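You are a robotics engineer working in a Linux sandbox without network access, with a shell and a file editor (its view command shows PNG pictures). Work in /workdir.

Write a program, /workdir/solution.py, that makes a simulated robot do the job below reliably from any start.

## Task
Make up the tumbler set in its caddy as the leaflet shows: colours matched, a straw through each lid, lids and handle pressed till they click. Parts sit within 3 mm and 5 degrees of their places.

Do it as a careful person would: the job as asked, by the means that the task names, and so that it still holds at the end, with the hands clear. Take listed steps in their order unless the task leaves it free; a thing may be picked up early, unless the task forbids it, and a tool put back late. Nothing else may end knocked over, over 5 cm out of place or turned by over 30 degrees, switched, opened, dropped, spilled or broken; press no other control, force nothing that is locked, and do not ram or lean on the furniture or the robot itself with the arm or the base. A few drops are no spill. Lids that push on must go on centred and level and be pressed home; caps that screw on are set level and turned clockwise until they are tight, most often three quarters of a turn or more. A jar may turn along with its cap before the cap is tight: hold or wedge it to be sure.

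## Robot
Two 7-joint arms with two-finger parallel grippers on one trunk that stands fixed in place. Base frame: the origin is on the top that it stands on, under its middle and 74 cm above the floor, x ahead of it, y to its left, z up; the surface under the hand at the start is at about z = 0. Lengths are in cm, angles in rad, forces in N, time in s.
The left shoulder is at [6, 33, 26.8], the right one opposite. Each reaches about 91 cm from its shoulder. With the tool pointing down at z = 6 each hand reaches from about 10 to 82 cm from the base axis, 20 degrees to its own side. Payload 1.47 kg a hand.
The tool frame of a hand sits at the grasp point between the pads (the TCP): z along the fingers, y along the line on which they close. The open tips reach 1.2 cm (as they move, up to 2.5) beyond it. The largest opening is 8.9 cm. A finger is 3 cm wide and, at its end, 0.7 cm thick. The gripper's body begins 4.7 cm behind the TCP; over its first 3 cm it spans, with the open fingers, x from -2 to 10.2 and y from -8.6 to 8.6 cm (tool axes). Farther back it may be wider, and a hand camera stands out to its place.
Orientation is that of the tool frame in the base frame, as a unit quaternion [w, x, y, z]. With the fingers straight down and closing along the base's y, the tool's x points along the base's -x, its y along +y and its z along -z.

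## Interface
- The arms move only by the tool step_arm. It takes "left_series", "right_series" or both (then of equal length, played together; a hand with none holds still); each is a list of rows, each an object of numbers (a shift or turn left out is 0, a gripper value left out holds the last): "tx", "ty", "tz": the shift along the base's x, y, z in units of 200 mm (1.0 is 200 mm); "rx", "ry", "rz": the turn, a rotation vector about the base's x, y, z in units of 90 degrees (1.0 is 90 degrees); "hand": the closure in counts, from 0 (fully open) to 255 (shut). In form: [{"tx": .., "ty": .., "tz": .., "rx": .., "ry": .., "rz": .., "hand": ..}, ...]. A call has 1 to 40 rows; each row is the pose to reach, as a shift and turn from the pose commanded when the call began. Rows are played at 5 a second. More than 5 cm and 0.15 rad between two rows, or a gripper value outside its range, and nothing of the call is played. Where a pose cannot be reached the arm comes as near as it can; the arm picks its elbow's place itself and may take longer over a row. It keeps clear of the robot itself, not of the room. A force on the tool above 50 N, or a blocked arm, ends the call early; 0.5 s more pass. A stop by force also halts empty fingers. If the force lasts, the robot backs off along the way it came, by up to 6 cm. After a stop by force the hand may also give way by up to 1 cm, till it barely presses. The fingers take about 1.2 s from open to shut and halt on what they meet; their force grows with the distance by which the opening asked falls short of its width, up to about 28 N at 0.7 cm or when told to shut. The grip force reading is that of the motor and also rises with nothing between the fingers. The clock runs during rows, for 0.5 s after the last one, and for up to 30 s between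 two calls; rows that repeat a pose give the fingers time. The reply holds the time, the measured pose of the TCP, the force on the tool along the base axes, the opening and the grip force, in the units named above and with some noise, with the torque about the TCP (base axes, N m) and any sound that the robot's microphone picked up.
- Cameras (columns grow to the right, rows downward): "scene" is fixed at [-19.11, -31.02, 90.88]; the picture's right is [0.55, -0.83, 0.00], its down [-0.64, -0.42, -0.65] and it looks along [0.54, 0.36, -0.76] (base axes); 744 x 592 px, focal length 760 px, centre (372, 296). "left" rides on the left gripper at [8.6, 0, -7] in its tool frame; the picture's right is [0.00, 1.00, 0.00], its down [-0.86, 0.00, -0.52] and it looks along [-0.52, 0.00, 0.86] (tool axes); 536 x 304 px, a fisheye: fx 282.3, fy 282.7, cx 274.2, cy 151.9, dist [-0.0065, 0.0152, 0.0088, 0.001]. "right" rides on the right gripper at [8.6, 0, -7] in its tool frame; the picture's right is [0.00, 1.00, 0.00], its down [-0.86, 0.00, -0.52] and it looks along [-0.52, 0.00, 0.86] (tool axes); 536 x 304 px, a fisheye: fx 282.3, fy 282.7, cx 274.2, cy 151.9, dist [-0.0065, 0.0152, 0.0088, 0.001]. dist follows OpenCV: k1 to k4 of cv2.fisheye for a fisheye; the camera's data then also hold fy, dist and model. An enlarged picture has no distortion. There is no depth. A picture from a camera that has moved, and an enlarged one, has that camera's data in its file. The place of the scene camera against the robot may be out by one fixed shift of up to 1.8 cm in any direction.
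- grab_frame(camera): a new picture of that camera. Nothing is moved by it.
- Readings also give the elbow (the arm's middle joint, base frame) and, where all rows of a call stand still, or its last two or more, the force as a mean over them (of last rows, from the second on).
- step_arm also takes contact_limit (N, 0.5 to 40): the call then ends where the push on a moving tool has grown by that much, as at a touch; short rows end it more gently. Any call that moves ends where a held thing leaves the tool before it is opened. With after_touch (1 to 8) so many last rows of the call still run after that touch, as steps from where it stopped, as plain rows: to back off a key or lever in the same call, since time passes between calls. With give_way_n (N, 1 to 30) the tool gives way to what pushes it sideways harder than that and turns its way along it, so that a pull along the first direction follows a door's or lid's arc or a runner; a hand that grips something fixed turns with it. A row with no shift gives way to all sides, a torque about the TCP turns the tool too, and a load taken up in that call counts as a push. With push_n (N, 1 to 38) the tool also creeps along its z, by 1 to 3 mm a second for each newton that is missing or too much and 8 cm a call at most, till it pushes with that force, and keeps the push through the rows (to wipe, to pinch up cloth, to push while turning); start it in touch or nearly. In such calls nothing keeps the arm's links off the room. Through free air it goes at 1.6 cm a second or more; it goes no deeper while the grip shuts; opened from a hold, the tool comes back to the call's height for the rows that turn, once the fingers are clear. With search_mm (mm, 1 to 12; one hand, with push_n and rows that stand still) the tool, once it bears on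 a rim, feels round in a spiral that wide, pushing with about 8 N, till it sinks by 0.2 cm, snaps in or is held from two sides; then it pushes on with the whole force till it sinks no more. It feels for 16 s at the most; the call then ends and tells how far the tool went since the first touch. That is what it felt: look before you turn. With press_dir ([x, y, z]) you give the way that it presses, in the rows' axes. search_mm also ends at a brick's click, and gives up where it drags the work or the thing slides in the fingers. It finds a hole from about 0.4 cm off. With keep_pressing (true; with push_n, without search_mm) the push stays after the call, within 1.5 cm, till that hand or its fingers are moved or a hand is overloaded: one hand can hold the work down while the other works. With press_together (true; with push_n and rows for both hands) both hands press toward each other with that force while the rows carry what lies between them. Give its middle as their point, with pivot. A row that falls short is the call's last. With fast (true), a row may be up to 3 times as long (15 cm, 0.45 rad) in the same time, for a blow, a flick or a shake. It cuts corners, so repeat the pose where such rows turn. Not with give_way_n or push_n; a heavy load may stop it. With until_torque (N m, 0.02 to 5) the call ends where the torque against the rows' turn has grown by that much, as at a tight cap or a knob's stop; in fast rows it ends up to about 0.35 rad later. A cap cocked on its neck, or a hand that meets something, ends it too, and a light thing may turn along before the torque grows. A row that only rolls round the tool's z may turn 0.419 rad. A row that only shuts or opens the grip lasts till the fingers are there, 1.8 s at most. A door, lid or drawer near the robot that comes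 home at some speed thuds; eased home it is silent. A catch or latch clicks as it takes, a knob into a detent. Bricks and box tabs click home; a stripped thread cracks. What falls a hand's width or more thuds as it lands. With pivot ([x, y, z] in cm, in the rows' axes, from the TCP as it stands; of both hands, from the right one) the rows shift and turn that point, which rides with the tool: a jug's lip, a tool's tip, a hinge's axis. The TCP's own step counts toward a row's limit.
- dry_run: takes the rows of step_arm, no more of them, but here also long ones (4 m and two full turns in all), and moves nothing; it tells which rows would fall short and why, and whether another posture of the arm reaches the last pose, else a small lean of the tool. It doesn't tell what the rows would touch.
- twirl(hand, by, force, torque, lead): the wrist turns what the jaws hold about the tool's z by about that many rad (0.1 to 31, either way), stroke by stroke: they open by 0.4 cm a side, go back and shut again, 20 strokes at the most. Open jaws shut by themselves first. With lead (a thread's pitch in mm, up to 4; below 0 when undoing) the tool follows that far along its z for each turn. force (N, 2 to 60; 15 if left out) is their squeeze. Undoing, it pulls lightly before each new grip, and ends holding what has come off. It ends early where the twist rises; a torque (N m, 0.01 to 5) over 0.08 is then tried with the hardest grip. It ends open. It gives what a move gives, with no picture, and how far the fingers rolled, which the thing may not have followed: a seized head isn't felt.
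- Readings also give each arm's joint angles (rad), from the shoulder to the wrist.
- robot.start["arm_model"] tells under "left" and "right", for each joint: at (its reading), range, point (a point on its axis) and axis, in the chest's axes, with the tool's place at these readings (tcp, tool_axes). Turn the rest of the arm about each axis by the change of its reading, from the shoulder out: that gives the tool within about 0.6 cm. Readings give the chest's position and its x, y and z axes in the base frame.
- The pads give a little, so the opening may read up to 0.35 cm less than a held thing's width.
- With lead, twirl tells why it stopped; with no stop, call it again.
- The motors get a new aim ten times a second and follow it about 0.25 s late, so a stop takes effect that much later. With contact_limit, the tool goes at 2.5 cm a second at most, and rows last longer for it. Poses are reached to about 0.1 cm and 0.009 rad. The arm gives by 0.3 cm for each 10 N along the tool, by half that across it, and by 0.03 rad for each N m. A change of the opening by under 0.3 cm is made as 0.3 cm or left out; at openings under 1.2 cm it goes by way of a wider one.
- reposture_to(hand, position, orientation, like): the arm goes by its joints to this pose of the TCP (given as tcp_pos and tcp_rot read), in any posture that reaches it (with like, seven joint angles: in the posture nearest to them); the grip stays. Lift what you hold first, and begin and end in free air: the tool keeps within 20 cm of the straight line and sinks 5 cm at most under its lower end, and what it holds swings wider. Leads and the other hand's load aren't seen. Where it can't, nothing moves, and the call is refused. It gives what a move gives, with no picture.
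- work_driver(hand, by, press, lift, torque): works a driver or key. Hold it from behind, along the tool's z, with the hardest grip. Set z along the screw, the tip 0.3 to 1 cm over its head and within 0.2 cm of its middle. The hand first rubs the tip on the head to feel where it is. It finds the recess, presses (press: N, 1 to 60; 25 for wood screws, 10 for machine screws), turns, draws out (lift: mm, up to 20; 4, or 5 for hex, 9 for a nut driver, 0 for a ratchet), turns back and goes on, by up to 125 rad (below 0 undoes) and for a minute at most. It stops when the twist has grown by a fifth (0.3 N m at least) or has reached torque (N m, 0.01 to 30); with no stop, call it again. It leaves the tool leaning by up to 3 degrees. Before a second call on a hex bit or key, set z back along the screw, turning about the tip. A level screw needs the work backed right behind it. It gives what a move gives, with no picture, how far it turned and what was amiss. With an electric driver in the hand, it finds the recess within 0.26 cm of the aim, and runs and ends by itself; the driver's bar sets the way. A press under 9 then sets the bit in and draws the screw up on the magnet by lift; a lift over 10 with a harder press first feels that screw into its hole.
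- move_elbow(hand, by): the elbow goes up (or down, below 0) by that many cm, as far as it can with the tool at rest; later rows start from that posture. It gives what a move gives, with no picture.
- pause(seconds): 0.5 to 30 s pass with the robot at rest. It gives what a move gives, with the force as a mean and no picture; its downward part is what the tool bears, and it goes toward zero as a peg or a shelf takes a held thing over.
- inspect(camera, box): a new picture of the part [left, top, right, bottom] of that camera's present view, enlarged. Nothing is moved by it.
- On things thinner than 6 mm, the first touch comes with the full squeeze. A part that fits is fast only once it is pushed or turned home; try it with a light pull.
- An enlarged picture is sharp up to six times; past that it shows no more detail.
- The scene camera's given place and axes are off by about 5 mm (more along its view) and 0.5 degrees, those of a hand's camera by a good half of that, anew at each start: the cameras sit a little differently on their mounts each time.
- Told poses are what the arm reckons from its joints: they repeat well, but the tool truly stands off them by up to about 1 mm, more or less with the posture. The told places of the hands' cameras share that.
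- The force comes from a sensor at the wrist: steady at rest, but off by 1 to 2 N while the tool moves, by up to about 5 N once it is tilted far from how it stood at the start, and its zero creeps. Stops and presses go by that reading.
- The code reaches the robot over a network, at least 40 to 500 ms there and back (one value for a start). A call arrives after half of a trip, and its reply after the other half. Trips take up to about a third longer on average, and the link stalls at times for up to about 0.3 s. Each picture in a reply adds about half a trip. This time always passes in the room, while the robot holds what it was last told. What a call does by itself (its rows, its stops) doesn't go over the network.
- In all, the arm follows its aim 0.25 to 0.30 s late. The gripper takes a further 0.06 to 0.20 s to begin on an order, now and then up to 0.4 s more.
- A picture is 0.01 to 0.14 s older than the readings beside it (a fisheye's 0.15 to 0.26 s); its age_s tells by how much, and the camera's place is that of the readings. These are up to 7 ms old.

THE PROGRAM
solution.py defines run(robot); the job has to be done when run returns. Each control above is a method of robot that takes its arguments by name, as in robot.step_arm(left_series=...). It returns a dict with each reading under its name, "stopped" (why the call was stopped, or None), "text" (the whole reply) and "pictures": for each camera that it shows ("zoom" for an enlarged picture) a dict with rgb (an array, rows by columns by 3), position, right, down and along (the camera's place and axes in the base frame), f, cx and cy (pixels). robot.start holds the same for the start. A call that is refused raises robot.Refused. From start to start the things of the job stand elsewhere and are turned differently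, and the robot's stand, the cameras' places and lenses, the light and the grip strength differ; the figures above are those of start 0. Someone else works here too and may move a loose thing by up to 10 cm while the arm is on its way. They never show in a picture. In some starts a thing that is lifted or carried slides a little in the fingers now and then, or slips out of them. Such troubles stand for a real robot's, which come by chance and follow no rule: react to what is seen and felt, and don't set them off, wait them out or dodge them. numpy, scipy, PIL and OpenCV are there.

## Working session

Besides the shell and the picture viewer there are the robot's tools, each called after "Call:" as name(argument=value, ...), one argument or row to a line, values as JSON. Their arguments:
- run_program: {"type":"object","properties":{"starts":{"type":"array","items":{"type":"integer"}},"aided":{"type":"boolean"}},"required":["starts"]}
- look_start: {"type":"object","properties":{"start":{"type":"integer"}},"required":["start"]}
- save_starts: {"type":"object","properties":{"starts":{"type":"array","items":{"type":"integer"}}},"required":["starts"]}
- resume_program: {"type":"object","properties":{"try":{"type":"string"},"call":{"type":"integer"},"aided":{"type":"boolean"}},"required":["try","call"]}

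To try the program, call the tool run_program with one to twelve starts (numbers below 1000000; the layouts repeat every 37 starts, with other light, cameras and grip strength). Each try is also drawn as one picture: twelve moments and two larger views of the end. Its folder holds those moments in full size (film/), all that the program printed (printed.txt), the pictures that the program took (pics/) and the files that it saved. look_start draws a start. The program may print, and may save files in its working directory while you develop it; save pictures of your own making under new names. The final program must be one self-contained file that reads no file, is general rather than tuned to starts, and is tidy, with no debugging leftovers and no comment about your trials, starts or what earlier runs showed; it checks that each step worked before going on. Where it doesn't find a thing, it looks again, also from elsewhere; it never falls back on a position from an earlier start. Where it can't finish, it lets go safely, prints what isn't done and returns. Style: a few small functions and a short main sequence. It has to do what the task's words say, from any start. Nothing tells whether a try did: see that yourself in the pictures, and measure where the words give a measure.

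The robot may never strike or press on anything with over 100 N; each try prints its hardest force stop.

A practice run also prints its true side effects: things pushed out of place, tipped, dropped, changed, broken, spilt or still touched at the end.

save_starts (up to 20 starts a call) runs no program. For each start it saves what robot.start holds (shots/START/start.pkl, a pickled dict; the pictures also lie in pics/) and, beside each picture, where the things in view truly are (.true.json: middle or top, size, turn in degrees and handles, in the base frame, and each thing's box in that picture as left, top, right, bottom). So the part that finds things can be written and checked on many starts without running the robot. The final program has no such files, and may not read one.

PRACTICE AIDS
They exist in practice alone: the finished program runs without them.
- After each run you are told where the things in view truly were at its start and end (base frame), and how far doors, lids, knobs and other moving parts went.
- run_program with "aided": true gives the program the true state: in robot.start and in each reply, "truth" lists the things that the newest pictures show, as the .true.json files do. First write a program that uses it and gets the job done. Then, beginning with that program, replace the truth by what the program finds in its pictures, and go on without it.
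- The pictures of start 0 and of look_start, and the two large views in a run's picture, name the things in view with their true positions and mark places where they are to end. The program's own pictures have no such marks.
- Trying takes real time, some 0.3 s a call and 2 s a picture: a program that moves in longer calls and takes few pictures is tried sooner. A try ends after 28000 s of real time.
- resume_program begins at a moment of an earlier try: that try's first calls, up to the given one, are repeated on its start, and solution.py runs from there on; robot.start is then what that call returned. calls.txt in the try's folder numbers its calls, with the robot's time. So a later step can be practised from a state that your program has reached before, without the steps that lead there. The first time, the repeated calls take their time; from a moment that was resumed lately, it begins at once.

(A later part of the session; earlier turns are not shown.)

```bash
cd /workdir && sed -n 330,680p dev/main.py
```

```text
    profile = view.sample(tube.shade, points[:, None] + outward[:, None] * steps[:, None])
    seen = ~np.isnan(profile).any(1)
    slope = gaussian_filter1d(profile[seen], 1.5, axis=1, order=1)
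    slope = np.maximum(-tube.sign * slope if tube.sign else abs(slope), 0)
    peak = slope[:, 3:-3].argmax(1) + 3
    before, top, after = (slope[np.arange(len(peak)), peak + k] for k in (-1, 0, 1))
    clear = np.clip(top / .01 - .3, 0, 1) * (top > np.maximum(before, after))
    offset = steps[peak] + (after - before) / (4 * top - 2 * before - 2 * after + 1e-9) * reach / 10
    return points[seen], outward[seen], offset * (clear > 0), clear


def fit(views, tubes, pose, slack, reach, mount_slack=(0,) * 6):
    """Shifts and turns the pose, by about its slack, till the outline lies on the edges seen.

    Returns the pose and the share of the outline that agrees. With mount_slack it also corrects
    how the views' camera sits on its hand.
    """
    scale, moved = np.r_[slack, mount_slack], np.zeros(12)
    for span in np.geomspace(reach, .2, 6):
        rows, offsets, clear = [], [], []
        for view, tube in product(views, tubes):
            points, outward, offset, sure = edges(view, tube, pose, span)
            row = []
            for body, sign in ((pose, 1), (view.pose, -1)):
                way = sign * outward @ body[:3, :3]
                row += [way, np.cross(at(inv(body), points), way)]
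            rows.append(np.hstack(row) * scale)
            offsets.append(offset)
            clear.append(sure)
        rows, offsets, clear = map(np.concatenate, (rows, offsets, clear))
        step = np.zeros(12)
        for tolerance in span * np.array([1, .6, .4, .3, .3]):
            weighted = rows.T * clear * 25 / (1 + ((offsets - rows @ step) / tolerance) ** 2) ** 2
            step = np.linalg.solve(weighted @ rows + np.eye(12), weighted @ offsets - moved)
        moved += step
        shift, turn, mount_shift, mount_turn = (step * scale).reshape(4, 3)
        pose = pose @ frame(shift, turn)
        views[0].arm.mount = views[0].arm.mount @ frame(mount_shift, mount_turn)
    telling = norm(rows[:, :6], axis=1)
    agreeing = telling * clear * (abs(offsets - rows @ step) < .08)
    return pose, agreeing.sum() / (telling.sum() + 1e-9) * min(len(clear) / 20, 1)


def best_fit(views, tubes, guesses, slack):
    """The fit that agrees best, of those from each guess (handicap, pose, reach)."""
    fits = [fit(views, tubes, pose, slack, reach) for _, pose, reach in guesses]
    return fits[np.argmax([share - guess[0] for guess, (_, share) in zip(guesses, fits)])]


STANDING, TURNING = (1, 1, 0, 0, 0, 0), (1, 1, 0, 0, 0, .2)
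FREE, LOOSE = (1, 1, 1, .1, .1, .05), (.4, .4, .4, .02, .02, .1)


def detect(filled, views, thing, taken=()):
    """Roughly where the thing rests; None if nowhere. Where it may lie in several places, its outline decides."""
    for poses, marks in thing.rests:
        found, spent = [], list(taken)
        for _ in range(3):
            score, pose = match(filled, poses, marks, spent)
            if score < .5:
                break
            if stands(pose):
                return pose
            spent += thing.spine(pose)
            near = sorted(views, key=lambda view: norm(view.pose[:3, 3] - at(pose, thing.top / 2 * Z)))
            pose, share = best_fit(near[:5], thing.tubes, thing.guesses(pose, 1), FREE)
            found.append((score + share, pose))
        if found:
            return max(found, key=lambda option: option[0])[1]


# ------------------------------------------------------------------ an arm

TRAVEL_HEIGHT, CEILING = 30, 21


def tip(gap):
    """How far the fingers reach beyond the TCP at this opening."""
    return np.interp(gap, (1.6, 3, 5, 5.9, 7, 8.9), (2.5, 2.45, 2.25, 2.1, 1.87, 1.2))


def hand(gap):
    """The gripper, its camera and the wrist as balls (x, y, z, radius) in the tool frame."""
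    finger = [(x, gap / 2 + out, tip(gap) - back, radius) for x in (-.8, .8)
              for out, back, radius in ((.45, .7, .7), (.8, 2.2, .9), (1.6, 4.6, 1.4), (2.6, 7.6, 1.7))]
    half = np.array([*finger, (0, 3, -8.6, 3.8)])
    return np.r_[half, half * (1, -1, 1, 1), [(5, 0, -8, 2.4), (8.8, 0, -8, 2.9), (-1.5, 0, -12, 4),
                                              (0, 0, -17, 5), (0, 0, -23, 5.5)]]


class Arm:
    def __init__(self, robot, side):
        self.robot, self.side, self.sign = robot, side, 1 if side == 'left' else -1
        self.base = np.array([6., 33 * self.sign, 0])
        self.thing = self.grasp = None      # what it holds, and that thing's pose in the tool frame
        self.clicked = self.calibrated = False
        self.note(robot.start)
        self.lens = robot.start['pictures'][side]
        self.camera, self.mount = inv(self.pose) @ camera_pose(self.lens), np.eye(4)
        self.tint = table_tint(self.lens)

    def note(self, reply):
        turn = Rotation.from_quat(np.roll(reply[self.side + '_tcp_rot'], -1)).as_rotvec()
        self.pose = frame(reply[self.side + '_tcp_pos'], turn)
        self.gap, self.force = reply[self.side + '_finger_gap'], np.array(reply[self.side + '_force'])
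        self.joints = reply[self.side + '_joint angles']
        self.clicked |= 'snap' in reply['text']

    def polar(self, pose):
        """Radius, azimuth, height, roll and tilt of a pose as the arm's base sees it."""
        x, y, z = pose[:3, 3] - self.base
        local = spin(-np.arctan2(y, x)) @ pose @ DOWN
        roll = np.arctan2(local[1, 0] - local[0, 1], local[0, 0] + local[1, 1])
        if abs(roll) > 155 * DEG and roll * self.sign * self.joints[6] < 0:
            roll -= np.sign(roll) * 2 * np.pi
        return np.r_[np.hypot(x, y), np.arctan2(y, x), z, roll, turn_of(spin(-roll) @ local)]

    def strain(self, pose):
        """0 for an easy pose, more near the limits of the joints, inf beyond them."""
        radius, azimuth, _, roll = self.polar(pose)[:4]
        shoulder = at(inv(pose), self.base + 26.8 * Z)
        span = np.hypot(norm(shoulder[:2]) - 7.6, shoulder[2] + 24.7)
        if not 10 < span < 63 or abs(roll) > 152 * DEG or abs(azimuth) > 150 * DEG:
            return np.inf
        wrist = norm((at(pose, -25 * Z) - self.base)[:2])
        return .1 * roll ** 2 + max(0, span - 55, 18 - span) * .3 + max(0, 17 - wrist)

    def path(self, start, goal, pace=1):
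        """Poses from start to goal, round the arm's base, so that the wrist never winds up."""
        a, b = self.polar(start), self.polar(goal)
        radius, azimuth, z, roll, *tilt = b - a
        count = max(norm([radius, azimuth * max(a[0], b[0]), z]) / 4, (abs(azimuth + roll) + norm(tilt)) / .13)
        poses = [frame(self.base, v[1] * Z) @ frame((v[0], 0, v[2]), v[3] * Z) @ frame(turn=v[4:]) @ DOWN
                 for v in np.linspace(a, b, int(count / pace) + 2)[1:]]
        for pose in poses:
            pose[0, 3] = min(pose[0, 3], max(start[0, 3], goal[0, 3], 40))
        return poses

    def rows(self, poses, **more):
        shifts = [np.r_[(pose - self.pose)[:3, 3] / 20, turn_of(pose @ inv(self.pose)) / (90 * DEG)]
                  for pose in poses]
        return {self.side + '_series': [dict(zip(('tx', 'ty', 'tz', 'rx', 'ry', 'rz'), map(float, shift)), **more)
                                        for shift in shifts]}

    def can(self, *goals):
        stops = [self.pose, *goals]
        poses = [pose for a, b in zip(stops, stops[1:]) for pose in self.path(a, b, pace=4)]
        return 'every row is in reach' in self.robot.dry_run(**self.rows(poses))['text']

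    def play(self, poses, **options):
        """Moves through the poses; returns why it was stopped, if it was."""
        for first in range(0, len(poses), 20):
            reply = self.robot.step_arm(**self.rows(poses[first:first + 20]), **options)
            self.note(reply)
            if self.thing and self.gap < self.width - .35:
                name, self.thing = self.thing.name, None
                raise Miss(f'the {name} slipped out of the fingers')
            if reply['stopped']:
                return reply['stopped']

    def go(self, goal, **options):
        stopped = self.play(self.path(self.pose, goal) + [goal], **options)
        if stopped or norm((goal - self.pose)[:3, 3]) > .7:
            raise Miss(f'the {self.side} hand did not get through: {stopped or "out of reach"}')

    def creep(self, goal):
        self.go(goal, contact_limit=6)

    def touch(self, goal):
        """Moves straight down toward the goal till something is felt; tells whether it was."""
        start = above(goal, self.pose[2, 3] - goal[2, 3])
        return bool(self.play(self.path(start, goal, pace=.07), contact_limit=5))

    def bear_down(self):
        """Presses down on one spot, harder and harder till something clicks, and eases off the way it came."""
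        spot, unloaded, back = self.pose, self.force[2], np.eye(4)
        for _ in range(16):
            if self.clicked or self.force[2] - unloaded > 40:
                break
            goal = above(spot, self.pose[2, 3] - spot[2, 3] - .22)
            back = back @ self.pose @ inv(goal)
            self.play([goal])
        self.play([back @ self.pose] * 3 + [above(back @ self.pose, 2)])

    def clear(self, pose, thing=None, grasp=None):
        """The pose, raised till the hand and its load pass over all that stands on the table."""
        thing, grasp = (thing, grasp) if thing else (self.thing, self.grasp)
        lowest = at(pose @ grasp, thing.skin)[:, 2].min() if thing else np.inf
        return above(pose, max(0, TRAVEL_HEIGHT - pose[2, 3], CEILING - lowest))

    def rise(self):
        if self.clear(self.pose)[2, 3] > self.pose[2, 3] + .5:
            self.go(self.clear(self.pose))

    def unwind(self):
        """Brings the elbow back over the shoulder where it has wandered to one side."""
        if abs(self.joints[2]) > 1:
            self.go(above(self.clear(self.pose), 8))
            _, azimuth, _, roll = self.polar(self.pose)[:4] * self.sign
            with suppress(self.robot.Refused):
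                self.note(self.robot.reposture_to(
                    hand=self.side, position=self.pose[:3, 3].tolist(), like=[-azimuth, 0, 0, 2, 0, 1.4, roll],
                    orientation=np.roll(Rotation.from_matrix(self.pose[:3, :3]).as_quat(), 1).tolist()))

    def travel(self, goal):
        self.rise()
        self.go(self.clear(goal))

    def park(self):
        """Goes aside; with a load it stays over the table."""
        place = np.array((28, 40, 40) if self.thing else (14, 62, 40)) * (1, self.sign, 1)
        if norm((self.pose[:3, 3] - place)[:2]) > 2:
            self.travel(pointing(place, 75 * DEG * self.sign * (not self.thing)))

    def open(self, gap):
        self.thing = None
        self.note(self.robot.step_arm(**self.rows([self.pose], hand=float(np.clip((8.95 - gap) / .0351, 0, 255)))))

    def seize(self, thing, pose, width):
        self.open(0)
        if abs(self.gap - width) > .35:
            raise Miss(f'the fingers missed the {thing.name}')
        self.thing, self.grasp, self.width = thing, inv(self.pose) @ pose, self.gap
        self.grasp[1, 3] -= on_axis(self.grasp, [0, 0, 0])[1]

    def balls(self):
        """The hand with its load, as balls in the tool frame."""
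        skin = at(self.grasp, self.thing.skin[::5])
        return np.r_[hand(self.width + LEEWAY), np.c_[skin, np.full(len(skin), .3)]]

    def aimed(self, pose, point, ray):
        """The pose, shifted level till the camera sees the point along this ray (tool axes)."""
        eye, ray = (pose @ self.camera)[:3, 3], pose[:3, :3] @ ray
        return frame(point - eye - ray * (point[2] - eye[2]) / ray[2]) @ pose

    def look(self, points=None):
        """A view, enlarged round the points if they fill a small enough part of it."""
        picture = None
        if points is not None:
            spots = pixels(self.lens, self.pose @ self.camera, points)
            height, width = self.lens['rgb'].shape[:2]
            low, high = spots.min(0).clip(0), np.minimum(spots.max(0), (width, height))
            size = int(max(80, (high - low).max() + 40))
            if size <= height:
                left, top = np.clip((low + high - size) / 2, 0, (width - size, height - size)).astype(int).tolist()
                box = [left, top, left + size, top + size]
                picture = self.robot.inspect(camera=self.side, box=box)['pictures']['zoom']
        picture = picture or self.robot.grab_frame(camera=self.side)['pictures'][self.side]
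        self.pose = camera_pose(picture) @ inv(self.camera)
        return View(self, picture)

    def find(self, thing, guess):
        """The thing's exact pose near the guess; a Miss if the camera does not show it there."""
        view = self.look(at(guess, thing.skin))
        pose, share = best_fit([view], thing.tubes, thing.guesses(guess), STANDING if stands(guess) else LOOSE)
        if share < .3:
            raise Miss(f'the {thing.name} is not where it should be')
        return pose

    def regard(self):
        """Sees how the load hangs in the fingers, as it may have slid or swung there."""
        load = self.pose @ self.grasp
        pads = upright(self.pose @ frame(Z))
        tubes = [tube._replace(pose=inv(pads) @ load @ tube.pose) for tube in self.thing.tubes]
        guesses = [(.02 * abs(slid) + .05 * abs(swung), pads @ frame(slid * Z, swung * DEG * Y), .35)
                   for slid in (0, -.5, .5, -1, 1, 1.5) for swung in (0, -1.5, 1.5, -3, 3, -5, 5)]
        view = self.look(at(load, self.thing.skin))
        seen, share = best_fit([view], tubes, guesses, (.25, .1, .5, .004, .015, .004))
        if share > .3:
            self.grasp = inv(self.pose) @ seen @ inv(pads) @ load


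# ------------------------------------------------------------------ the job

SURVEY = ((19, 12, 180), (19, -2, -90), (19, 10, 0), (44, 13, -90), (40, 22, 0), (32, 50, 90))
LEANS = np.radians([0, 15, -15, 30, -30])
PECKS = (0 * X, .25 * X, -.25 * X, .25 * Y, -.25 * Y)
LEEWAY = 1.8            # how much wider than a thing the fingers open round it
MEETING = np.array([33., 0, 42])
MAST = hoop(6.5, 40, 24) - 2 * X


def grips(thing):
    """Poses in which a hand can take the thing as it rests, each with a cost."""
    ways = [(0, thing.hold, 0, heading, 0) for heading in HEADINGS]
    if not stands(thing.pose):
        along = np.arctan2(thing.pose[1, 2], thing.pose[0, 2])
        sways = (0, .35, -.35) if thing.girth > 3 else (0,)
        ways = [(abs(2 * share - 1) + 4 * abs(sway), share * thing.top, 1, along + flip, sway)
                for share, flip, sway in product((.1, .2, .3, .4, .5, .6), (0, np.pi), sways)]
    tips = lattice((-1.5, 1.5), np.array((-1, 1)) * (thing.span + LEEWAY + 1.4) / 2, [tip(thing.span)])
    for lean, (cost, height, lift, heading, sway) in product(LEANS, ways):
        pose = pointing(at(thing.pose, height * Z), heading, lean) @ spin(sway, X)
        up = unit(Z - pose[:3, 1] * pose[2, 1])
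        yield cost + 3 * abs(lean), frame(up * max(lift, (.2 - at(pose, tips)[:, 2].min()) / up[2])) @ pose


class Job:
    def __init__(self, robot):
        self.robot, self.arms = robot, [Arm(robot, 'left'), Arm(robot, 'right')]
        self.caddy, self.wood, self.lost = Caddy(), np.zeros((0, 3)), True
        self.tumblers = [Tumbler(colour, ring) for colour, ring in self.caddy.rings.items()]
        self.lids = [Lid(*pair) for pair in zip(RING_ANGLES, self.tumblers)]
        self.straws = [Straw(*pair) for pair in zip(RING_ANGLES, self.lids)]
        self.handle = Handle(self.caddy.socket)
        self.parts = [*self.tumblers, *self.lids, *self.straws, self.handle]
        self.things = [self.caddy, self.caddy.socket, *self.caddy.rings.values(), *self.parts]

    def holder(self, thing):
        return next((arm for arm in self.arms if arm.thing is thing), None)

    def other(self, arm):
        return self.arms[arm is self.arms[0]]

    def use(self, arm):
        """Makes room for this arm and readies it."""
        self.other(arm).park()
        arm.unwind()
        return arm

    # ---- finding things

    def survey(self):
        """Looks over the whole table with both hands and finds the caddy and the loose parts."""
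        views = []
        for arm in self.arms:
            arm.rise()
        for arm, (x, y, heading) in product(self.arms, SURVEY):
            self.use(arm).travel(pointing((x, y * arm.sign, 42), heading * DEG * arm.sign))
            views.append(arm.look())
        self.caddy.pose = detect(fuse(views), views, self.caddy)
        if self.caddy.pose is None:
            raise Miss('the caddy is not to be seen')
        self.locate_caddy(views, 1.5)
        for arm in self.arms[::-1]:
            if not arm.calibrated:
                self.calibrate(arm)
        self.locate_parts(views)

    def locate_parts(self, views):
        filled = fuse(views)
        self.wood = GRID[..., 3, :][filled[SHADES.index('wood'), ..., 3] > .5] + .5 * Z
        filled[SHADES.index('dark'), norm((GRID - self.caddy.pose[:3, 3])[..., :2], axis=-1) < 10] *= .4
        taken = list(at(self.caddy.pose, np.r_[hoop(2, 0), hoop(6, 0)]))
        for part in [self.handle, *self.parts[:-1]]:
            if not part.seated and not self.holder(part):
                part.pose = detect(filled, views, part, () if part is self.handle else taken)
                taken += [] if part.pose is None else part.spine(part.pose)

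    def locate_caddy(self, views, reach, mount_slack=(0,) * 6):
        """Fits the caddy with all that is seated in it."""
```

```bash
cd /workdir && sed -n 680,1100p dev/main.py; cat dev/harness.py; cat tmp/stub.py
```

```text
        """Fits the caddy with all that is seated in it."""
        self.follow()
        tubes = [tube._replace(pose=inv(self.caddy.pose) @ thing.pose @ tube.pose) for thing in self.things
                 if thing.seated or thing is self.caddy for tube in thing.tubes]
        self.caddy.pose, share = fit(views, tubes, self.caddy.pose, TURNING, reach, mount_slack)
        self.follow()
        return share

    def follow(self):
        for thing in self.things:
            if thing.seated:
                thing.pose = thing.seat

    def calibrate(self, arm):
        """Finds how the arm's camera sits on its hand, from views all round the caddy."""
        centre, views = self.caddy.pose[:3, 3], []
        azimuth = arm.polar(self.caddy.pose)[1]
        for roll, height, slant in ((130, 30, .36), (45, 38, .27), (-45, 30, .53), (-130, 36, .36)):
            heading = azimuth + roll * DEG * arm.sign
            poses = [arm.aimed(pointing(height * Z, heading, lean), centre, Z - slant * X) for lean in LEANS]
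            for pose in poses:
                if arm.strain(pose) < np.inf and self.use(arm).can(pose):
                    arm.travel(pose)
                    views.append(arm.look(at(self.caddy.pose, self.caddy.skin)))
                    break
        if len(views) < 2 or self.locate_caddy(views, 1, (.3, .3, .3, .006, .006, .006)) < .4:
            arm.mount = np.eye(4)
            raise Miss('the caddy is not where it should be')
        arm.calibrated = True

    # ---- choosing how to stand

    def crowding(self, arm, pose, balls, thing):
        """0 where the balls of a hand have room, more the nearer they come to anything but the thing."""
        tops = [MAST, self.wood, hoop(6, 30, 24) + arm.base, hoop(14, 70, 48) + self.other(arm).base]
        tops = np.concatenate(tops + [at(other.pose, other.skin) for other in self.things
                                      if other is not thing and other.pose is not None])
        centres, radii = at(pose, balls[:, :3]), balls[:, 3]
        tops = tops[((tops > centres.min(0) - 8) & (tops < centres.max(0) + 8))[:, :2].all(1)]
        offsets = centres[:, None] - tops
        offsets[..., 2] = offsets[..., 2].clip(0)
        room = (norm(offsets, axis=2) - radii[:, None]).min(1, initial=2)
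        # The leaflet and the boxes stand somewhere behind the parts.
        backdrop = np.minimum(max(44, pose[0, 3] + 4) + centres[:, 2] / 1.9, max(52, pose[0, 3] + 5))
        behind = np.maximum(backdrop - centres[:, 0], centres[:, 2] - 19) - radii
        return 1.5 * norm((2 - room) ** 2) + .5 * max(0, 1 - behind.min()) ** 2

    def ranked(self, options, balls, thing, grasp=None):
        """The options (cost, arm, pose) that are in reach, from above too, with their full cost; the best first."""
        kept = []
        for cost, arm, pose in options:
            raised = arm.clear(pose, thing, inv(pose) @ thing.pose if grasp is None else grasp)
            cost += arm.strain(pose) + arm.strain(raised)
            if cost < np.inf:
                kept.append((cost + self.crowding(arm, pose, balls, thing), arm, pose))
        return sorted(kept, key=lambda option: option[0])

    def picks(self, thing):
        """Options for taking the thing as it rests; grips that have failed before come later."""
        options = [(cost + 3 * sum(norm(at(pose - old, (5, 0, -8))) < 3 for old in thing.tried), arm, pose)
                   for cost, pose in grips(thing) for arm in self.arms]
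        return self.ranked(options, hand(thing.span + LEEWAY), thing)

    def puts(self, arm, thing, grasp):
        """Poses of the arm that seat the thing held thus."""
        options = [(0, arm, thing.seat @ spin(turn) @ inv(grasp)) for turn in thing.turns]
        return [pose for *_, pose in self.ranked(options, hand(thing.width + LEEWAY), thing, grasp)]

    def meetings(self, giver, thing, grasp):
        """Poses (giver, taker) in which the other arm can take the thing by its top."""
        taker, found = self.other(giver), []
        for turn in thing.turns:
            grips = inv(grasp), pointing(thing.hold * Z, turn + 90 * DEG)
            ways = [grip[:3, 2] for grip in grips]
            level = Rotation.align_vectors([-Z, giver.sign * Y], [ways[0] + ways[1], ways[1] - ways[0]])[0]
            pose = frame(MEETING, level.as_rotvec()) @ frame(-(grips[0] + grips[1])[:3, 3] / 2)
            give, take = (pose @ grip for grip in grips)
            balls = hand(thing.width + 3)
            apart = norm(at(give, balls[:, :3])[:, None] - at(take, balls[:, :3]), axis=2) - balls[:, 3:] - balls[:, 3]
            cost = giver.strain(give) + taker.strain(take)
            if cost < np.inf and apart.min() > 1.5 and self.puts(taker, thing, inv(grips[1])):
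                found.append((cost, give, take))
        return [poses for _, *poses in sorted(found, key=lambda option: option[0])]

    # ---- the steps

    def pick(self, thing):
        onward = self.puts if stands(thing.pose) else self.meetings
        for _, arm, pose in self.picks(thing):
            if onward(arm, thing, inv(pose) @ thing.pose) and self.use(arm).can(arm.clear(pose), pose):
                break
        else:
            raise Miss(f'the {thing.name} is out of reach')
        thing.tried.append(pose)
        arm.open(thing.span + LEEWAY)
        arm.travel(above(pose, 9))
        arm.creep(above(pose, 9))
        before, thing.pose = on_axis(thing.pose, pose[:3, 3]), arm.find(thing, thing.pose)
        pose = frame((on_axis(thing.pose, before) - before) * (1, 1, 0)) @ pose
        arm.creep(above(pose, .8))
        if arm.touch(pose):
            arm.go(above(arm.pose, .3))
        arm.find(thing, thing.pose)
        arm.seize(thing, thing.pose, thing.span)
        self.lift(arm)
        return arm

    def lift(self, arm):
        """Lifts the load, one that was lying a little away from its neighbours."""
        thing, balls = arm.thing, arm.balls()
        ways = [frame(shift) @ arm.pose for shift in [2 * Z, *(() if stands(thing.pose) else hoop(1, 2, 8))]]
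        thing.pose = None
        arm.go(min(ways, key=lambda pose: self.crowding(arm, pose, balls, thing)))
        arm.rise()

    def hand_over(self, giver):
        """Passes a thing that was lying to the other hand, which takes it by its top."""
        taker, thing = self.other(giver), giver.thing
        taker.unwind()
        for give, take in self.meetings(giver, thing, giver.grasp):
            if self.use(giver).can(give):
                break
        else:
            raise Miss(f'the {thing.name} cannot be passed on')
        grip = inv(give @ giver.grasp) @ take
        giver.travel(give)
        taker.open(thing.width + 3)
        taker.travel(take @ frame(-14 * Z))
        taker.go(take @ frame(-7 * Z))
        seen = taker.find(thing, giver.pose @ giver.grasp)
        giver.grasp = inv(giver.pose) @ seen
        taker.go(seen @ grip @ frame(-5 * Z))
        taker.creep(seen @ grip)
        taker.seize(thing, seen, thing.width)
        giver.open(giver.width + 3.5)
        giver.go(giver.pose @ frame(-8 * Z))
        giver.park()
        return taker

    def place(self, arm):
        thing, host = arm.thing, arm.thing.host
        mouth = at(thing.seat, thing.depth * Z)
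        aside = .75 * min(arm.grasp[0, 2], 0)       # a load that leans toward the camera blocks the straight view
        for pose, side in product(self.puts(arm, thing, arm.grasp), (aside, -aside)):
            outlook = arm.aimed(arm.clear(upright(pose)), mouth, (-.16, side, 1))
            if self.use(arm).can(outlook, arm.clear(pose), pose):
                break
        else:
            raise Miss(f'the place of the {thing.name} is out of reach')
        turn = inv(thing.seat) @ pose @ arm.grasp
        arm.travel(outlook)
        if thing is self.handle:
            self.locate_caddy([arm.look(at(self.caddy.pose, self.caddy.skin))], .8)
        host.pose = arm.find(host, host.pose)
        arm.regard()
        goal, thing.offered = thing.seat @ turn @ inv(arm.grasp), True
        self.insert(arm, goal)
        arm.open(arm.width + LEEWAY)
        arm.go(above(goal, 9))
        self.confirm(arm, thing)

    def insert(self, arm, goal):
        """Lowers the load into its seat; where it lands on the rim, it tries a little to each side."""
        thing, arm.clicked = arm.thing, False
        arm.go(arm.clear(goal))
        arm.creep(above(goal, thing.depth + 2.5))
        for peck in PECKS:
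            aim = frame(goal[:3, :3] @ peck * (1, 1, 0)) @ goal
            if not arm.touch(above(aim, -1.5)):
                raise Miss(f'the place of the {thing.name} is not where it should be')
            height, thing.clicked = arm.pose[2, 3] - goal[2, 3], arm.clicked
            if thing.clicked or height < np.clip(thing.depth - .8, 1, 2):
                return
            arm.go(above(aim, height + 1.2))
        raise Misfit(f'the {thing.name} did not go into its place')

    def confirm(self, arm, thing):
        """Makes sure that the thing is in its seat."""
        thing.pose = arm.find(thing, thing.seat)
        thing.seated = True

    def visit(self, thing, gap):
        """Brings a hand over the thing's seat; returns its arm, and its pose with the fingertips on the thing."""
        top = at(thing.seat, (thing.top + tip(gap)) * Z)
        yaw = np.arctan2(thing.seat[1, 0], thing.seat[0, 0])
        options = [(0, arm, pointing(top, yaw + turn)) for arm in self.arms for turn in thing.turns]
        for _, arm, pose in self.ranked(options, hand(gap), thing):
            if self.use(arm).can(arm.clear(above(pose, 9)), pose):
                arm.travel(above(pose, 9))
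                arm.open(gap + 3)
                return arm, pose
        raise Miss(f'the {thing.name} is out of reach')

    def put(self, thing):
        arm = self.holder(thing)
        if arm is None and thing.offered:
            thing.offered = False
            with suppress(Miss):
                return self.confirm(self.visit(thing, thing.width)[0], thing)
        if arm is None:
            if thing.pose is None:
                raise Miss(f'the {thing.name} is not to be seen')
            arm = self.pick(thing)
        if arm.grasp[2, 2] > -.8:
            arm = self.hand_over(arm)
        self.place(arm)

    def press(self, thing):
        """Presses the thing home with the fingertips, a little harder each time till it clicks."""
        arm, pose = self.visit(thing, thing.press_gap)
        self.confirm(arm, thing)
        pose = frame((thing.pose - thing.seat)[:3, 3]) @ pose
        arm.open(thing.press_gap)
        arm.creep(above(pose, 2))
        arm.clicked = False
        if not arm.touch(above(pose, -.8)):
            raise Miss(f'the {thing.name} is not where it should be')
        arm.bear_down()
        thing.clicked = arm.clicked
        if not thing.clicked:
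            raise Misfit(f'the {thing.name} did not click')

    def set_down(self, arm):
        """Stands or lays the load on an empty part of the table."""
        thing, skin = arm.thing, at(arm.grasp, arm.thing.skin)
        lean = 0 if arm.grasp[2, 2] > -.8 else np.arcsin(arm.grasp[0, 2]) if thing.width > 2 else 80 * DEG
        poses = [pointing((x, y * arm.sign, 0), heading, lean)
                 for x, y, heading in product(range(15, 50, 5), range(-20, 45, 5), HEADINGS[::3])]
        options = [(0, arm, above(pose, -at(pose, skin)[:, 2].min())) for pose in poses]
        for *_, pose in self.ranked(options, arm.balls(), thing, arm.grasp):
            if self.use(arm).can(arm.clear(pose), pose):
                arm.travel(pose)
                arm.creep(above(pose, 2))
                arm.touch(above(pose, -1))
                return arm.open(arm.width + LEEWAY)

    def turn(self, part):
        """0 for a part that is under way, 1 for one that is free to take, 2 for one that is hemmed in or lost."""
        if part.offered or self.holder(part):
            return 0
        return 1 if part.pose is not None and any(cost < 8 for cost, *_ in self.picks(part)) else 2

    def advance(self, parts):
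        """Does the next step with these parts."""
        part = min((part for part in parts if not part.done), key=self.turn)
        self.press(part) if part.seated else self.put(part)

    def work(self, parts, tries=7):
        """Puts in all these parts; after a miss it backs off, looks over the table and tries again."""
        for again in range(tries):
            try:
                for arm in self.arms:
                    if again and not arm.thing:
                        arm.open(arm.gap + 2)
                if self.lost:
                    self.survey()
                self.lost = False
                while not all(part.done for part in parts):
                    self.advance(parts)
                return True
            except (Miss, self.robot.Refused) as miss:
                print('Trouble:', miss)
                self.lost = again % 2 or not isinstance(miss, Misfit)
        return False

    def finish(self):
        """Puts down whatever is still held and takes the hands away."""
        for arm in self.arms:
            with suppress(Miss, self.robot.Refused):
                if arm.thing:
                    self.set_down(arm)
                arm.park()


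def run(robot):
    job = Job(robot)
    for parts in (job.tumblers, job.lids, job.straws, [job.handle]):
        if not job.work(parts):
            break
    job.finish()
    missing = [part.name for part in job.parts if not part.done]
    print('Not done: ' + ', '.join(missing) if missing else 'The set is made up.')
"""Development wrapper: logs fits, draws overlays, compares with the truth when aided."""
import sys, os, pickle, traceback, time, importlib
sys.path.insert(0,'/workdir/dev')
import numpy as np, cv2
import main as M
np.set_printoptions(precision=2,suppress=True,linewidth=170)
S=dict(n=0,t=0,truth=[],job=None,fits=[])
class Spy:
    def __init__(s,robot): s._r=robot; s.start=robot.start; s.Refused=robot.Refused; s.calls=0
    def __getattr__(s,name):
        f=getattr(s._r,name)
        def g(**k):
            r=f(**k); s.calls+=1; S['calls']=s.calls
            S['t']=r.get('time_s',S['t'])
            if r.get('truth'):
                S['truth']=r['truth']
                S.setdefault('seen',[]).extend(t for t in r['truth'] if not any(o['name']==t['name'] and np.allclose(o['centre'],t['centre'],atol=.3) for o in S.get('seen',[])))
            if name=='reposture_to': log('reposture',r['text'].split('joint angles')[1+(k['hand']=='right')][:60])
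            if name=='dry_run' and 'every row' not in r['text']: log('dry',S.get('can'),r['text'][:110].replace('\n',' '))
            for l in r['text'].split('\n'):
                if l.startswith('heard'): log(l)
            if r.get('stopped') and 'as was asked' not in r['stopped']: log('STOP',r['stopped'][:160])
            return r
        return g
def log(*a): print('%4d %5.0f'%(S.get('calls',0),S['t']),*a)
import inspect
depth=[0]
def logged(name):
    f0=getattr(M,name)
    def f(views,tubes,pose,slack,*a,**k):
        depth[0]+=1
        try: P,q=f0(views,tubes,pose,slack,*a,**k)
        finally: depth[0]-=1
        if depth[0]: return P,q
        who=[f.function for f in inspect.stack()[1:6] if f.function not in('find','<listcomp>','wrap')][0]
        first=pose[0][1] if isinstance(pose,list) else pose
        d=M.inv(first)@P; S['n']+=1
        log('  fit#%d %s q%.2f d%s t%s -> %s'%(S['n'],who,q,d[:3,3],(M.turn_of(d)/M.DEG).round(1),P[:3,3]))
        S['fits'].append(dict(n=S['n'],who=who,pics=[(v.lens,v.arm.tint,v.arm.mount) for v in views[:5]],tubes=[tuple(t) for t in tubes],pose=pose,slack=slack,out=P,q=q))
        return P,q
    setattr(M,name,f)
logged('fit'); logged('best_fit')
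ONLY=[]; DROP={}
work0=M.Job.work
def work(job,parts,**k):
    return work0(job,[p for p in parts if not ONLY or any(o in p.name for o in ONLY)],**k)
M.Job.work=work
def wrapped(cls,name,after=None):
    f=getattr(cls,name)
    def wrap(self,*a,**k):
        if cls is M.Job and name!='locate_parts': S['job']=self; log(name,*[getattr(x,'name',getattr(x,'side','')) for x in a])
        r=f(self,*a,**k)
        if after: after(self,*a,r=r)
        return r
    setattr(cls,name,wrap)
def show(job,*a,r=None):
    log('   ',' '.join('%s:%s'%(p.name[0]+p.name.split()[-1][0],None if p.pose is None else '(%.1f,%.1f%s)'%(*p.pose[:2,3],'' if p.pose[2,2]>.99 else ' ax%s'%p.pose[:3,2])) for p in job.parts if not p.seated))
def arm_state(tag):
    def f(arm,*a,r=None):
        v=arm.polar(arm.pose); log('   ',tag,arm.side,r,arm.pose[:3,3],'roll %.0f'%(v[3]/M.DEG),'tilt',v[4:]/M.DEG,'gap',arm.gap,'F',arm.force)
    return f
wrapped(M.Job,'calibrate',lambda j,arm,r=None:log('    mount',arm.mount[:3,3],M.turn_of(arm.mount)/M.DEG))
for n in('pick','hand_over','place'): wrapped(M.Job,n)
wrapped(M.Job,'press')
wrapped(M.Arm,'touch',arm_state('touch')); wrapped(M.Arm,'seize',arm_state('seize'))
def held(arm,*a,r=None):
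    th=arm.thing; mid=M.at(arm.pose@arm.grasp,(1.1 if 'lid' in th.name else th.top/2)*M.Z)
    c=[t for t in S['truth'] if M.norm(np.array(t['centre'])-mid)<3]
    if c: t=min(c,key=lambda t:M.norm(np.array(t['centre'])-mid)); log('    held',th.name,'truth-est',np.array(t['centre'])-mid,'tilt',t['tilt'],'est',np.degrees(np.arccos(min(1,(arm.pose@arm.grasp)[2,2]))).round(1))
wrapped(M.Arm,'regard',held)
play0=M.Arm.play
def play(arm,poses,**k):
    who=[f.function for f in inspect.stack()[1:8]]
    if arm.thing and 'travel' in who and 'rise' not in who and 'go' in who and DROP.get(arm.thing.name) and len(poses)>2:
        k0=int(DROP.pop(arm.thing.name)*(min(len(poses),20)-1)); rows=arm.rows(poses[:min(20,k0+3)]); log('TEST DROP',arm.thing.name,poses[k0][:3,3])
        for r in list(rows.values())[0][k0:]: r['hand']=0
        arm.note(arm.robot.step_arm(**rows)); th=arm.thing; arm.open(0); arm.robot.pause(seconds=3)
        T=arm.robot.grab_frame(camera='scene')['truth']; log('  after drop',[(t['name'][-5:],t['centre'],t['tilt']) for t in T if t['name'][-3:]==th.name[-3:]])
        raise M.Miss('test drop')
    try: return play0(arm,poses,**k)
    except M.Miss: log('    slip at',arm.pose[:3,3]); raise
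    finally:
        if arm.clicked and not S.get(arm.side): log('    click at',arm.pose[:3,3],'F',arm.force)
        S[arm.side]=arm.clicked
M.Arm.play=play
def foot(arm,*a,r=None):
    if arm.thing and arm.thing.offered and 'insert' in [f.function for f in inspect.stack()[1:5]]: log('     foot',(inv(arm.thing.seat)@arm.pose@arm.grasp)[:3,3])
inv=M.inv
wrapped(M.Arm,'creep',foot); wrapped(M.Arm,'touch',foot)
match0=M.match
def match(filled,poses,marks,taken):
    r=match0(filled,poses,marks,taken); S.setdefault('m',[]).append('%s%d:%.2f'%(marks[0][0],len(poses),r[0])); return r
M.match=match
parts0=M.Job.locate_parts
def parts(job,views):
    S['k']=S.get('k',0)+1; pickle.dump([(v.lens,v.arm.tint,v.arm.mount) for v in views],open('survey%d.pkl'%S['k'],'wb'))
    pickle.dump((S.get('seen'),[p.name for p in job.parts if p.seated or job.holder(p)]),open('truth%d.pkl'%S['k'],'wb'))
    log('    fallen',[(t['name'][-5:],t['centre'],t['yaw'],t['tilt']) for t in S.get('seen',[]) if abs(t['tilt'])>5 and t['name'][-3:] in('lid','raw','ler','dle')]); return parts0(job,views)
survey0=M.Job.survey
def survey(job): S['seen']=[]; log('survey'); survey0(job); show(job)
M.Job.survey=survey
M.Job.locate_parts=parts
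wrapped(M.Job,'locate_parts',lambda j,v,r=None:log('    scores',*S.pop('m',[])))
can0=M.Arm.can
def can(arm,*goals):
    S['can']=' '.join('(r%.0f az%.0f z%.0f roll%.0f t%.0f,%.0f)'%tuple((arm.polar(g)*(1,57.3,1,57.3,57.3,57.3,0))[:6]) for g in (arm.pose,*goals)); return can0(arm,*goals)
M.Arm.can=can
picks0=M.Job.picks
def picks(job,thing):
    r=picks0(job,thing)
    if 'pick' in [f.function for f in inspect.stack()[1:3]]: log('    costs',np.array([c for c,*_ in r[:5]]))
    return r
M.Job.picks=picks
def run(robot):
    t0=time.time(); out=sys.stdout; sys.stdout=open('log.txt','w',buffering=1)
    try: M.run(Spy(robot))
    except Exception: traceback.print_exc(file=sys.stdout)
    sys.stdout.close(); sys.stdout=out
    print(''.join(l[:90].rstrip()+'\n' for l in open('log.txt') if not l[:4].strip().isdigit() or 'STOP' in l or 'thud' in l),end='')
    pickle.dump(S['fits'],open('fits.pkl','wb')); print('real %.0f s'%(time.time()-t0))
import sys
sys.path.insert(0,'/workdir/dev')
from harness import run
```

```bash
cd /workdir && ls runs | tail -20; ls runs/023_start22; cat runs/023_start22/printed.txt | head -60; cat solution.py
```

```text
020_start13
020_start14
020_start15
020_start18
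020_start19
020_start2
020_start20
020_start21
020_start35
020_start9
021_start35
022_start35
023_start22
023_start24
023_start25
023_start27
023_start29
023_start30
023_start31
023_start33
calls.txt
film
film.png
fits.pkl
log.txt
pics
printed.txt
solution.py
survey1.pkl
truth1.pkl
  71   145 heard: thud
  84   176 heard: thud
  91   195 heard: thud
  97   205 heard: thud
Traceback (most recent call last):
  File "/workdir/dev/harness.py", line 116, in run
    try: M.run(Spy(robot))
         ~~~~~^^^^^^^^^^^^
  File "solution.py", line 9, in prog
    arm=job.pick(p)
  File "/workdir/dev/harness.py", line 52, in wrap
    r=f(self,*a,**k)
  File "/workdir/dev/main.py", line 769, in pick
    if onward(arm, thing, inv(pose) @ thing.pose) and self.use(arm).can(arm.clear(pose), p
       ~~~~~~^^^^^^^^^^^^^^^^^^^^^^^^^^^^^^^^^^^^
  File "/workdir/dev/main.py", line 745, in puts
    options = [(0, arm, thing.seat @ spin(turn) @ inv(grasp)) for turn in thing.turns]
                        ^^^^^^^^^^
  File "/workdir/dev/main.py", line 124, in seat
    return self.host.pose @ self.offset
           ~~~~~~~~~~~~~~~^~~~~~~~~~~~~
ValueError: matmul: Input operand 0 does not have enough dimensions (has 0, gufunc core wi
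real 223 s
import sys
sys.path.insert(0,'/workdir/dev')
import harness as H, main as M, numpy as np
from main import *
def prog(robot):
    job=Job(robot); job.survey(); rng=np.random.default_rng(int(robot.start['left_tcp_pos'][2]*100))
    for p in job.lids+job.straws:
        try:
            arm=job.pick(p)
            goal=arm.clear(pointing((rng.uniform(22,40),arm.sign*rng.uniform(-5,25),0),rng.uniform(-1,1)))
            poses=arm.path(arm.pose,goal); rows=arm.rows(poses[:20]); R=list(rows.values())[0]
            for r in R[max(0,len(R)-4):]: r['hand']=0
            arm.note(robot.step_arm(**rows)); arm.open(5)
        except Miss as m: print('Trouble',m)
    job.survey()
M.run=prog
run=H.run
```

```bash
cd /workdir && cat runs/023_start22/log.txt | cut -c1-200 | head -120; cat tmp/d1.py; cat tmp/d4.py
```

```text
   0     0 survey
  30    60   fit#1 locate_caddy q0.22 d[-0.27  0.09  0.  ] t[0. 0. 1.] -> [38.24 17.61  0.  ]
  30    60 calibrate right
  43    84   fit#2 locate_caddy q0.92 d[ 0.04 -0.18  0.  ] t[ 0.   0.  -0.2] -> [38.26 17.44  0.  ]
  43    84     mount [ 0.15 -0.22  0.3 ] [-0.1  -0.12 -0.19]
  43    84 calibrate left
  57   107   fit#3 locate_caddy q0.93 d[ 0.14 -0.07  0.  ] t[ 0.   0.  -0.2] -> [38.4  17.35  0.  ]
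  57   107     mount [ 0.07 -0.19  0.26] [ 0.26  0.01 -0.36]
  57   107     fallen [('andle', [18.8, -14.5, 0.8], 26.0, 90)]
  57   107   fit#4 detect q0.62 d[0.29 0.04 0.29] t[0.7 0.1 0.7] -> [13.67 -4.24  0.51]
  57   107   fit#5 detect q0.27 d[-0.15 -0.28 -0.28] t[-0.9 -1.7  0.2] -> [56.8  -2.79  0.9 ]
  57   107     scores dark120:1.39 dark600:0.99 dark600:0.56 dark600:0.49 pink1:1.04 green1:0.99 blue1:0.95 pink1:1.09 green1:1.27 blue1:1.13 spot1:0.86 spot1:0.85 spot1:0.84
  57   107     pt:(22.5,23.5) gt:(37.0,35.0) bt:(44.5,40.0) pl:(19.5,40.5) gl:(43.0,-10.0) bl:(44.0,52.5) ps:(33.5,-8.0) gs:(33.5,-13.0) bs:(33.5,-18.0) hh:(13.7,-4.2 ax[ 0.44 -0.9  -0.  ])
  57   107 pick pink lid
  57   107     costs [1.57 1.58 1.59 1.62 1.63]
  58   107 dry (r32 az-35 z36 roll-121 t-0,-0) (r15 az29 z30 roll1 t-0,30) (r15 az29 z3 roll1 t-0,30) left hand would fall short: row 8, 9, 10 (row 8: joint 2, 7 at its end (1 is at the shoulder); sho
  64   131   fit#6 pick q0.99 d[ 0.13 -0.31  0.  ] t[0. 0. 0.] -> [19.63 40.19  0.  ]
  66   137     touch left False [19.65 40.17  2.75] roll -13 tilt [-0.05 30.04  0.  ] gap 7.6 F [-0.1 -0.2 -0.3]
  67   137   fit#7 pick q0.70 d[-0.02 -0.    0.  ] t[0. 0. 0.] -> [19.61 40.19  0.  ]
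  68   139     seize left None [19.67 40.18  2.76] roll -13 tilt [-0.12 30.19 -0.  ] gap 5.89 F [-0.2 -0.1  0. ]
  71   145 heard: thud
  72   147 pick green lid
  72   147     costs [2.01 2.1  2.66 2.83 3.01]
  77   160   fit#8 pick q0.88 d[-0.08  0.13  0.  ] t[0. 0. 0.] -> [42.92 -9.87  0.  ]
  79   166     touch left False [42.95 -9.88  2.59] roll -86 tilt [  0.25 -15.03   0.  ] gap 7.6 F [-0.3  0.2 -0.3]
  80   166   fit#9 pick q0.96 d[-0.02  0.    0.  ] t[0. 0. 0.] -> [42.91 -9.87  0.  ]
  81   168     seize left None [42.97 -9.91  2.63] roll -86 tilt [  0.25 -15.03  -0.  ] gap 5.83 F [-0.2  0.3 -0.2]
  84   176 heard: thud
  85   178 pick blue lid
  85   178     costs [0.66 0.87 0.9  0.92 1.02]
  90   190   fit#10 pick q0.92 d[-0.07 -0.52  0.  ] t[0. 0. 0.] -> [43.93 51.98  0.  ]
  91   195 heard: thud
  92   196     touch left False [43.95 51.89  2.28] roll 33 tilt [-0.17 -0.3  -0.  ] gap 7.56 F [-0.1  0.   0.5]
  93   196   fit#11 pick q0.91 d[-0.02 -0.03  0.  ] t[0. 0. 0.] -> [43.91 51.95  0.  ]
  94   198     seize left None [43.93 52.01  2.33] roll 33 tilt [-0.23 -0.4   0.  ] gap 5.89 F [-0.3  0.2  0.4]
  97   205 heard: thud
  98   207 pick pink straw
  98   207     costs [0.   0.02 0.02 0.07 0.07]
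Traceback (most recent call last):
  File "/workdir/dev/harness.py", line 116, in run
    try: M.run(Spy(robot))
         ~~~~~^^^^^^^^^^^^
  File "solution.py", line 9, in prog
    arm=job.pick(p)
  File "/workdir/dev/harness.py", line 52, in wrap
    r=f(self,*a,**k)
  File "/workdir/dev/main.py", line 769, in pick
    if onward(arm, thing, inv(pose) @ thing.pose) and self.use(arm).can(arm.clear(pose), pose):
       ~~~~~~^^^^^^^^^^^^^^^^^^^^^^^^^^^^^^^^^^^^
  File "/workdir/dev/main.py", line 745, in puts
    options = [(0, arm, thing.seat @ spin(turn) @ inv(grasp)) for turn in thing.turns]
                        ^^^^^^^^^^
  File "/workdir/dev/main.py", line 124, in seat
    return self.host.pose @ self.offset
           ~~~~~~~~~~~~~~~^~~~~~~~~~~~~
ValueError: matmul: Input operand 0 does not have enough dimensions (has 0, gufunc core with signature (n?,k),(k,m?)->(n?,m?) requires 1)
import sys,pickle,glob,cv2,numpy as np
sys.path.insert(0,'/workdir/dev'); sys.path.insert(0,'/workdir/tmp'); import main as M, over
np.set_printoptions(precision=2,suppress=True,linewidth=170)
def load(run,k=2): return over.views(dict(pics=pickle.load(open(f'{run}/survey{k}.pkl','rb'))))
if __name__=='__main__':
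    ims=[]
    for st in (35,20,2,17):
        V=load(f'runs/019_start{st}'); F=M.fuse(V); h=M.Handle(M.Caddy().socket)
        im=cv2.resize((F[4,:,:,0]*255).astype(np.uint8),None,fx=2,fy=2)[::-1,::-1]; ims.append(im)
        for sl in (0,9,18,-9,-18):
            s,P=M.match(F,M.lying(.8,(sl,)),h.rests[0][1],()); print(st,sl,'%.2f'%s,P[:3,3],P[:3,2])
    cv2.imwrite('tmp/a.png',np.vstack([np.hstack(ims[:2]),np.hstack(ims[2:])]))
from d2 import *
import cv2
V=load('runs/020_start21',1); F=M.fuse(V)
def col(F,x,y,sh=5):
    i,j=np.rint((np.array([x,y])-M.CORNER[:2])/.5).astype(int); return F[sh,i,j,5:]
for x,y in ((40.5,-11.5),(41.5,-16.5),(42.5,-21)): print('real ',col(F,x,y))
V=load('runs/020_start21',2); F=M.fuse(V)
print('false',col(F,45,-25.5))
j=M.Straw('pink',None)
for sl in (0,5,10):
    s,P=M.match(F,M.lying(.4,(sl,)),j.rests[1][1],M.at(M.frame((35.7,19.9,0)),np.r_[M.hoop(2,0),M.hoop(6,0)])); print(sl,s,P[:3,3],P[:3,2])
ims=[cv2.resize((F[5,60:170,90:240,k]*255).astype(np.uint8),None,fx=4,fy=4)[::-1,::-1] for k in (0,1)]
top=np.hstack(ims)[...,None].repeat(3,2)
near=sorted(V,key=lambda v:M.norm(v.pose[:3,3]-(42,9,0)))
bot=np.hstack([cv2.resize(v.lens['rgb'][...,::-1],(600,340)) for v in near[:2]])
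cv2.imwrite('tmp/a.png',np.vstack([top,bot]))
```

View /workdir/runs/023_start22/film.png

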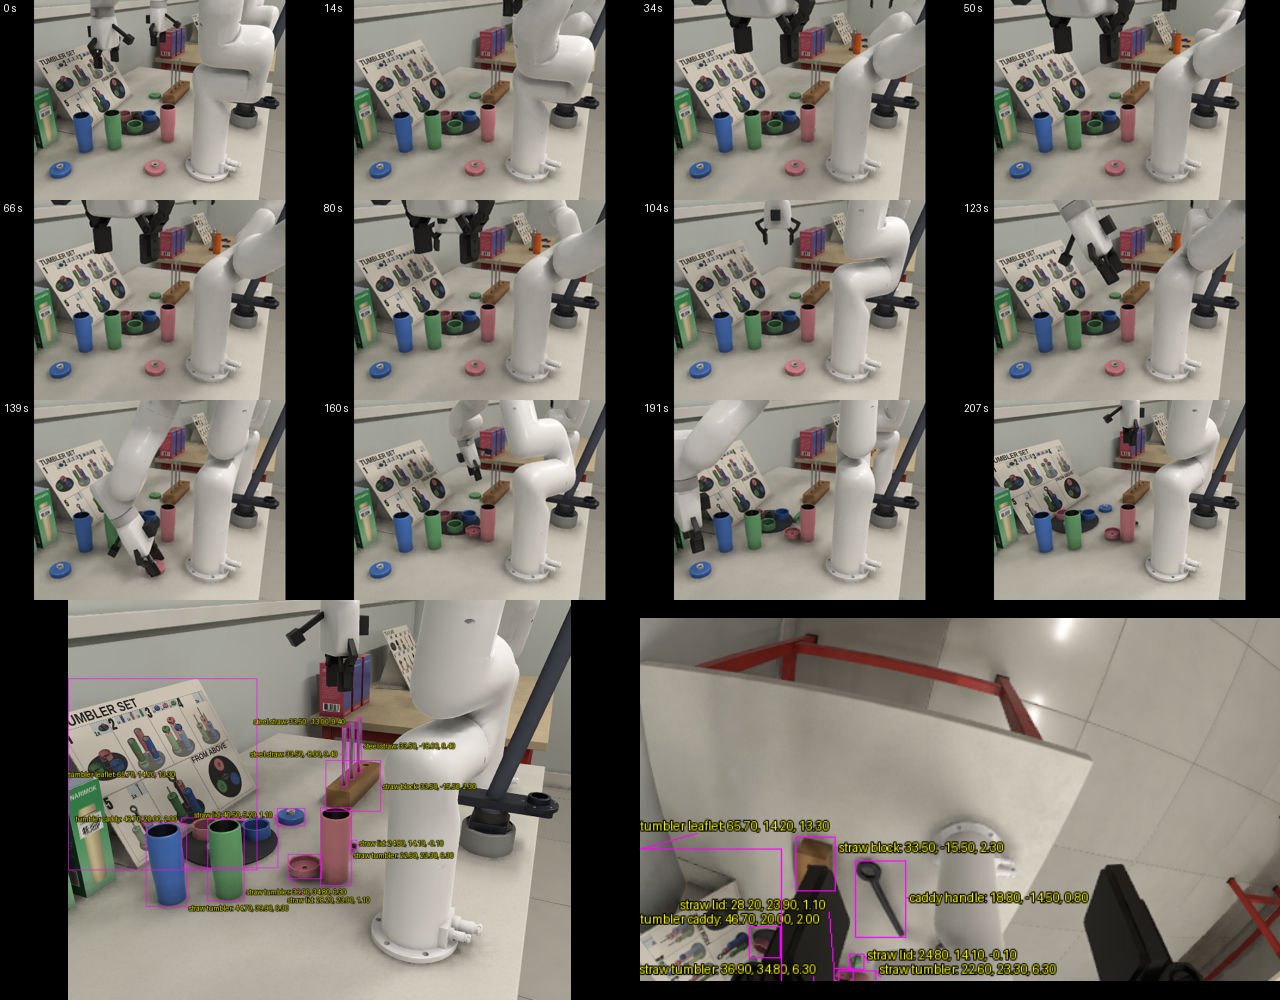

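```bash
cd /workdir; ls runs/023_start22/film runs/023_start22/pics | head -60; ls shots | head -50
```

```text
runs/023_start22/film:
00_0s.png
01_14s.png
02_34s.png
03_50s.png
04_66s.png
05_80s.png
06_104s.png
07_123s.png
08_139s.png
09_160s.png
10_191s.png
11_207s.png

runs/023_start22/pics:
000_left.json
000_left.png
000_right.json
000_right.png
000_scene.json
000_scene.png
008_left.json
008_left.png
010_left.json
010_left.png
013_left.json
013_left.png
015_left.json
015_left.png
018_left.json
018_left.png
020_left.json
020_left.png
026_right.json
026_right.png
028_right.json
028_right.png
031_right.json
031_right.png
033_right.json
033_right.png
036_right.json
036_right.png
038_right.json
038_right.png
044_zoom.json
044_zoom.png
047_zoom.json
047_zoom.png
051_zoom.json
051_zoom.png
054_zoom.json
054_zoom.png
061_zoom.json
061_zoom.png
064_zoom.json
064_zoom.png
068_zoom.json
068_zoom.png
071_zoom.json
0
1
10
11
12
13
14
15
16
17
18
19
2
20
21
22
23
24
25
26
27
28
29
3
30
31
32
33
34
35
36
4
5
6
7
8
9
```

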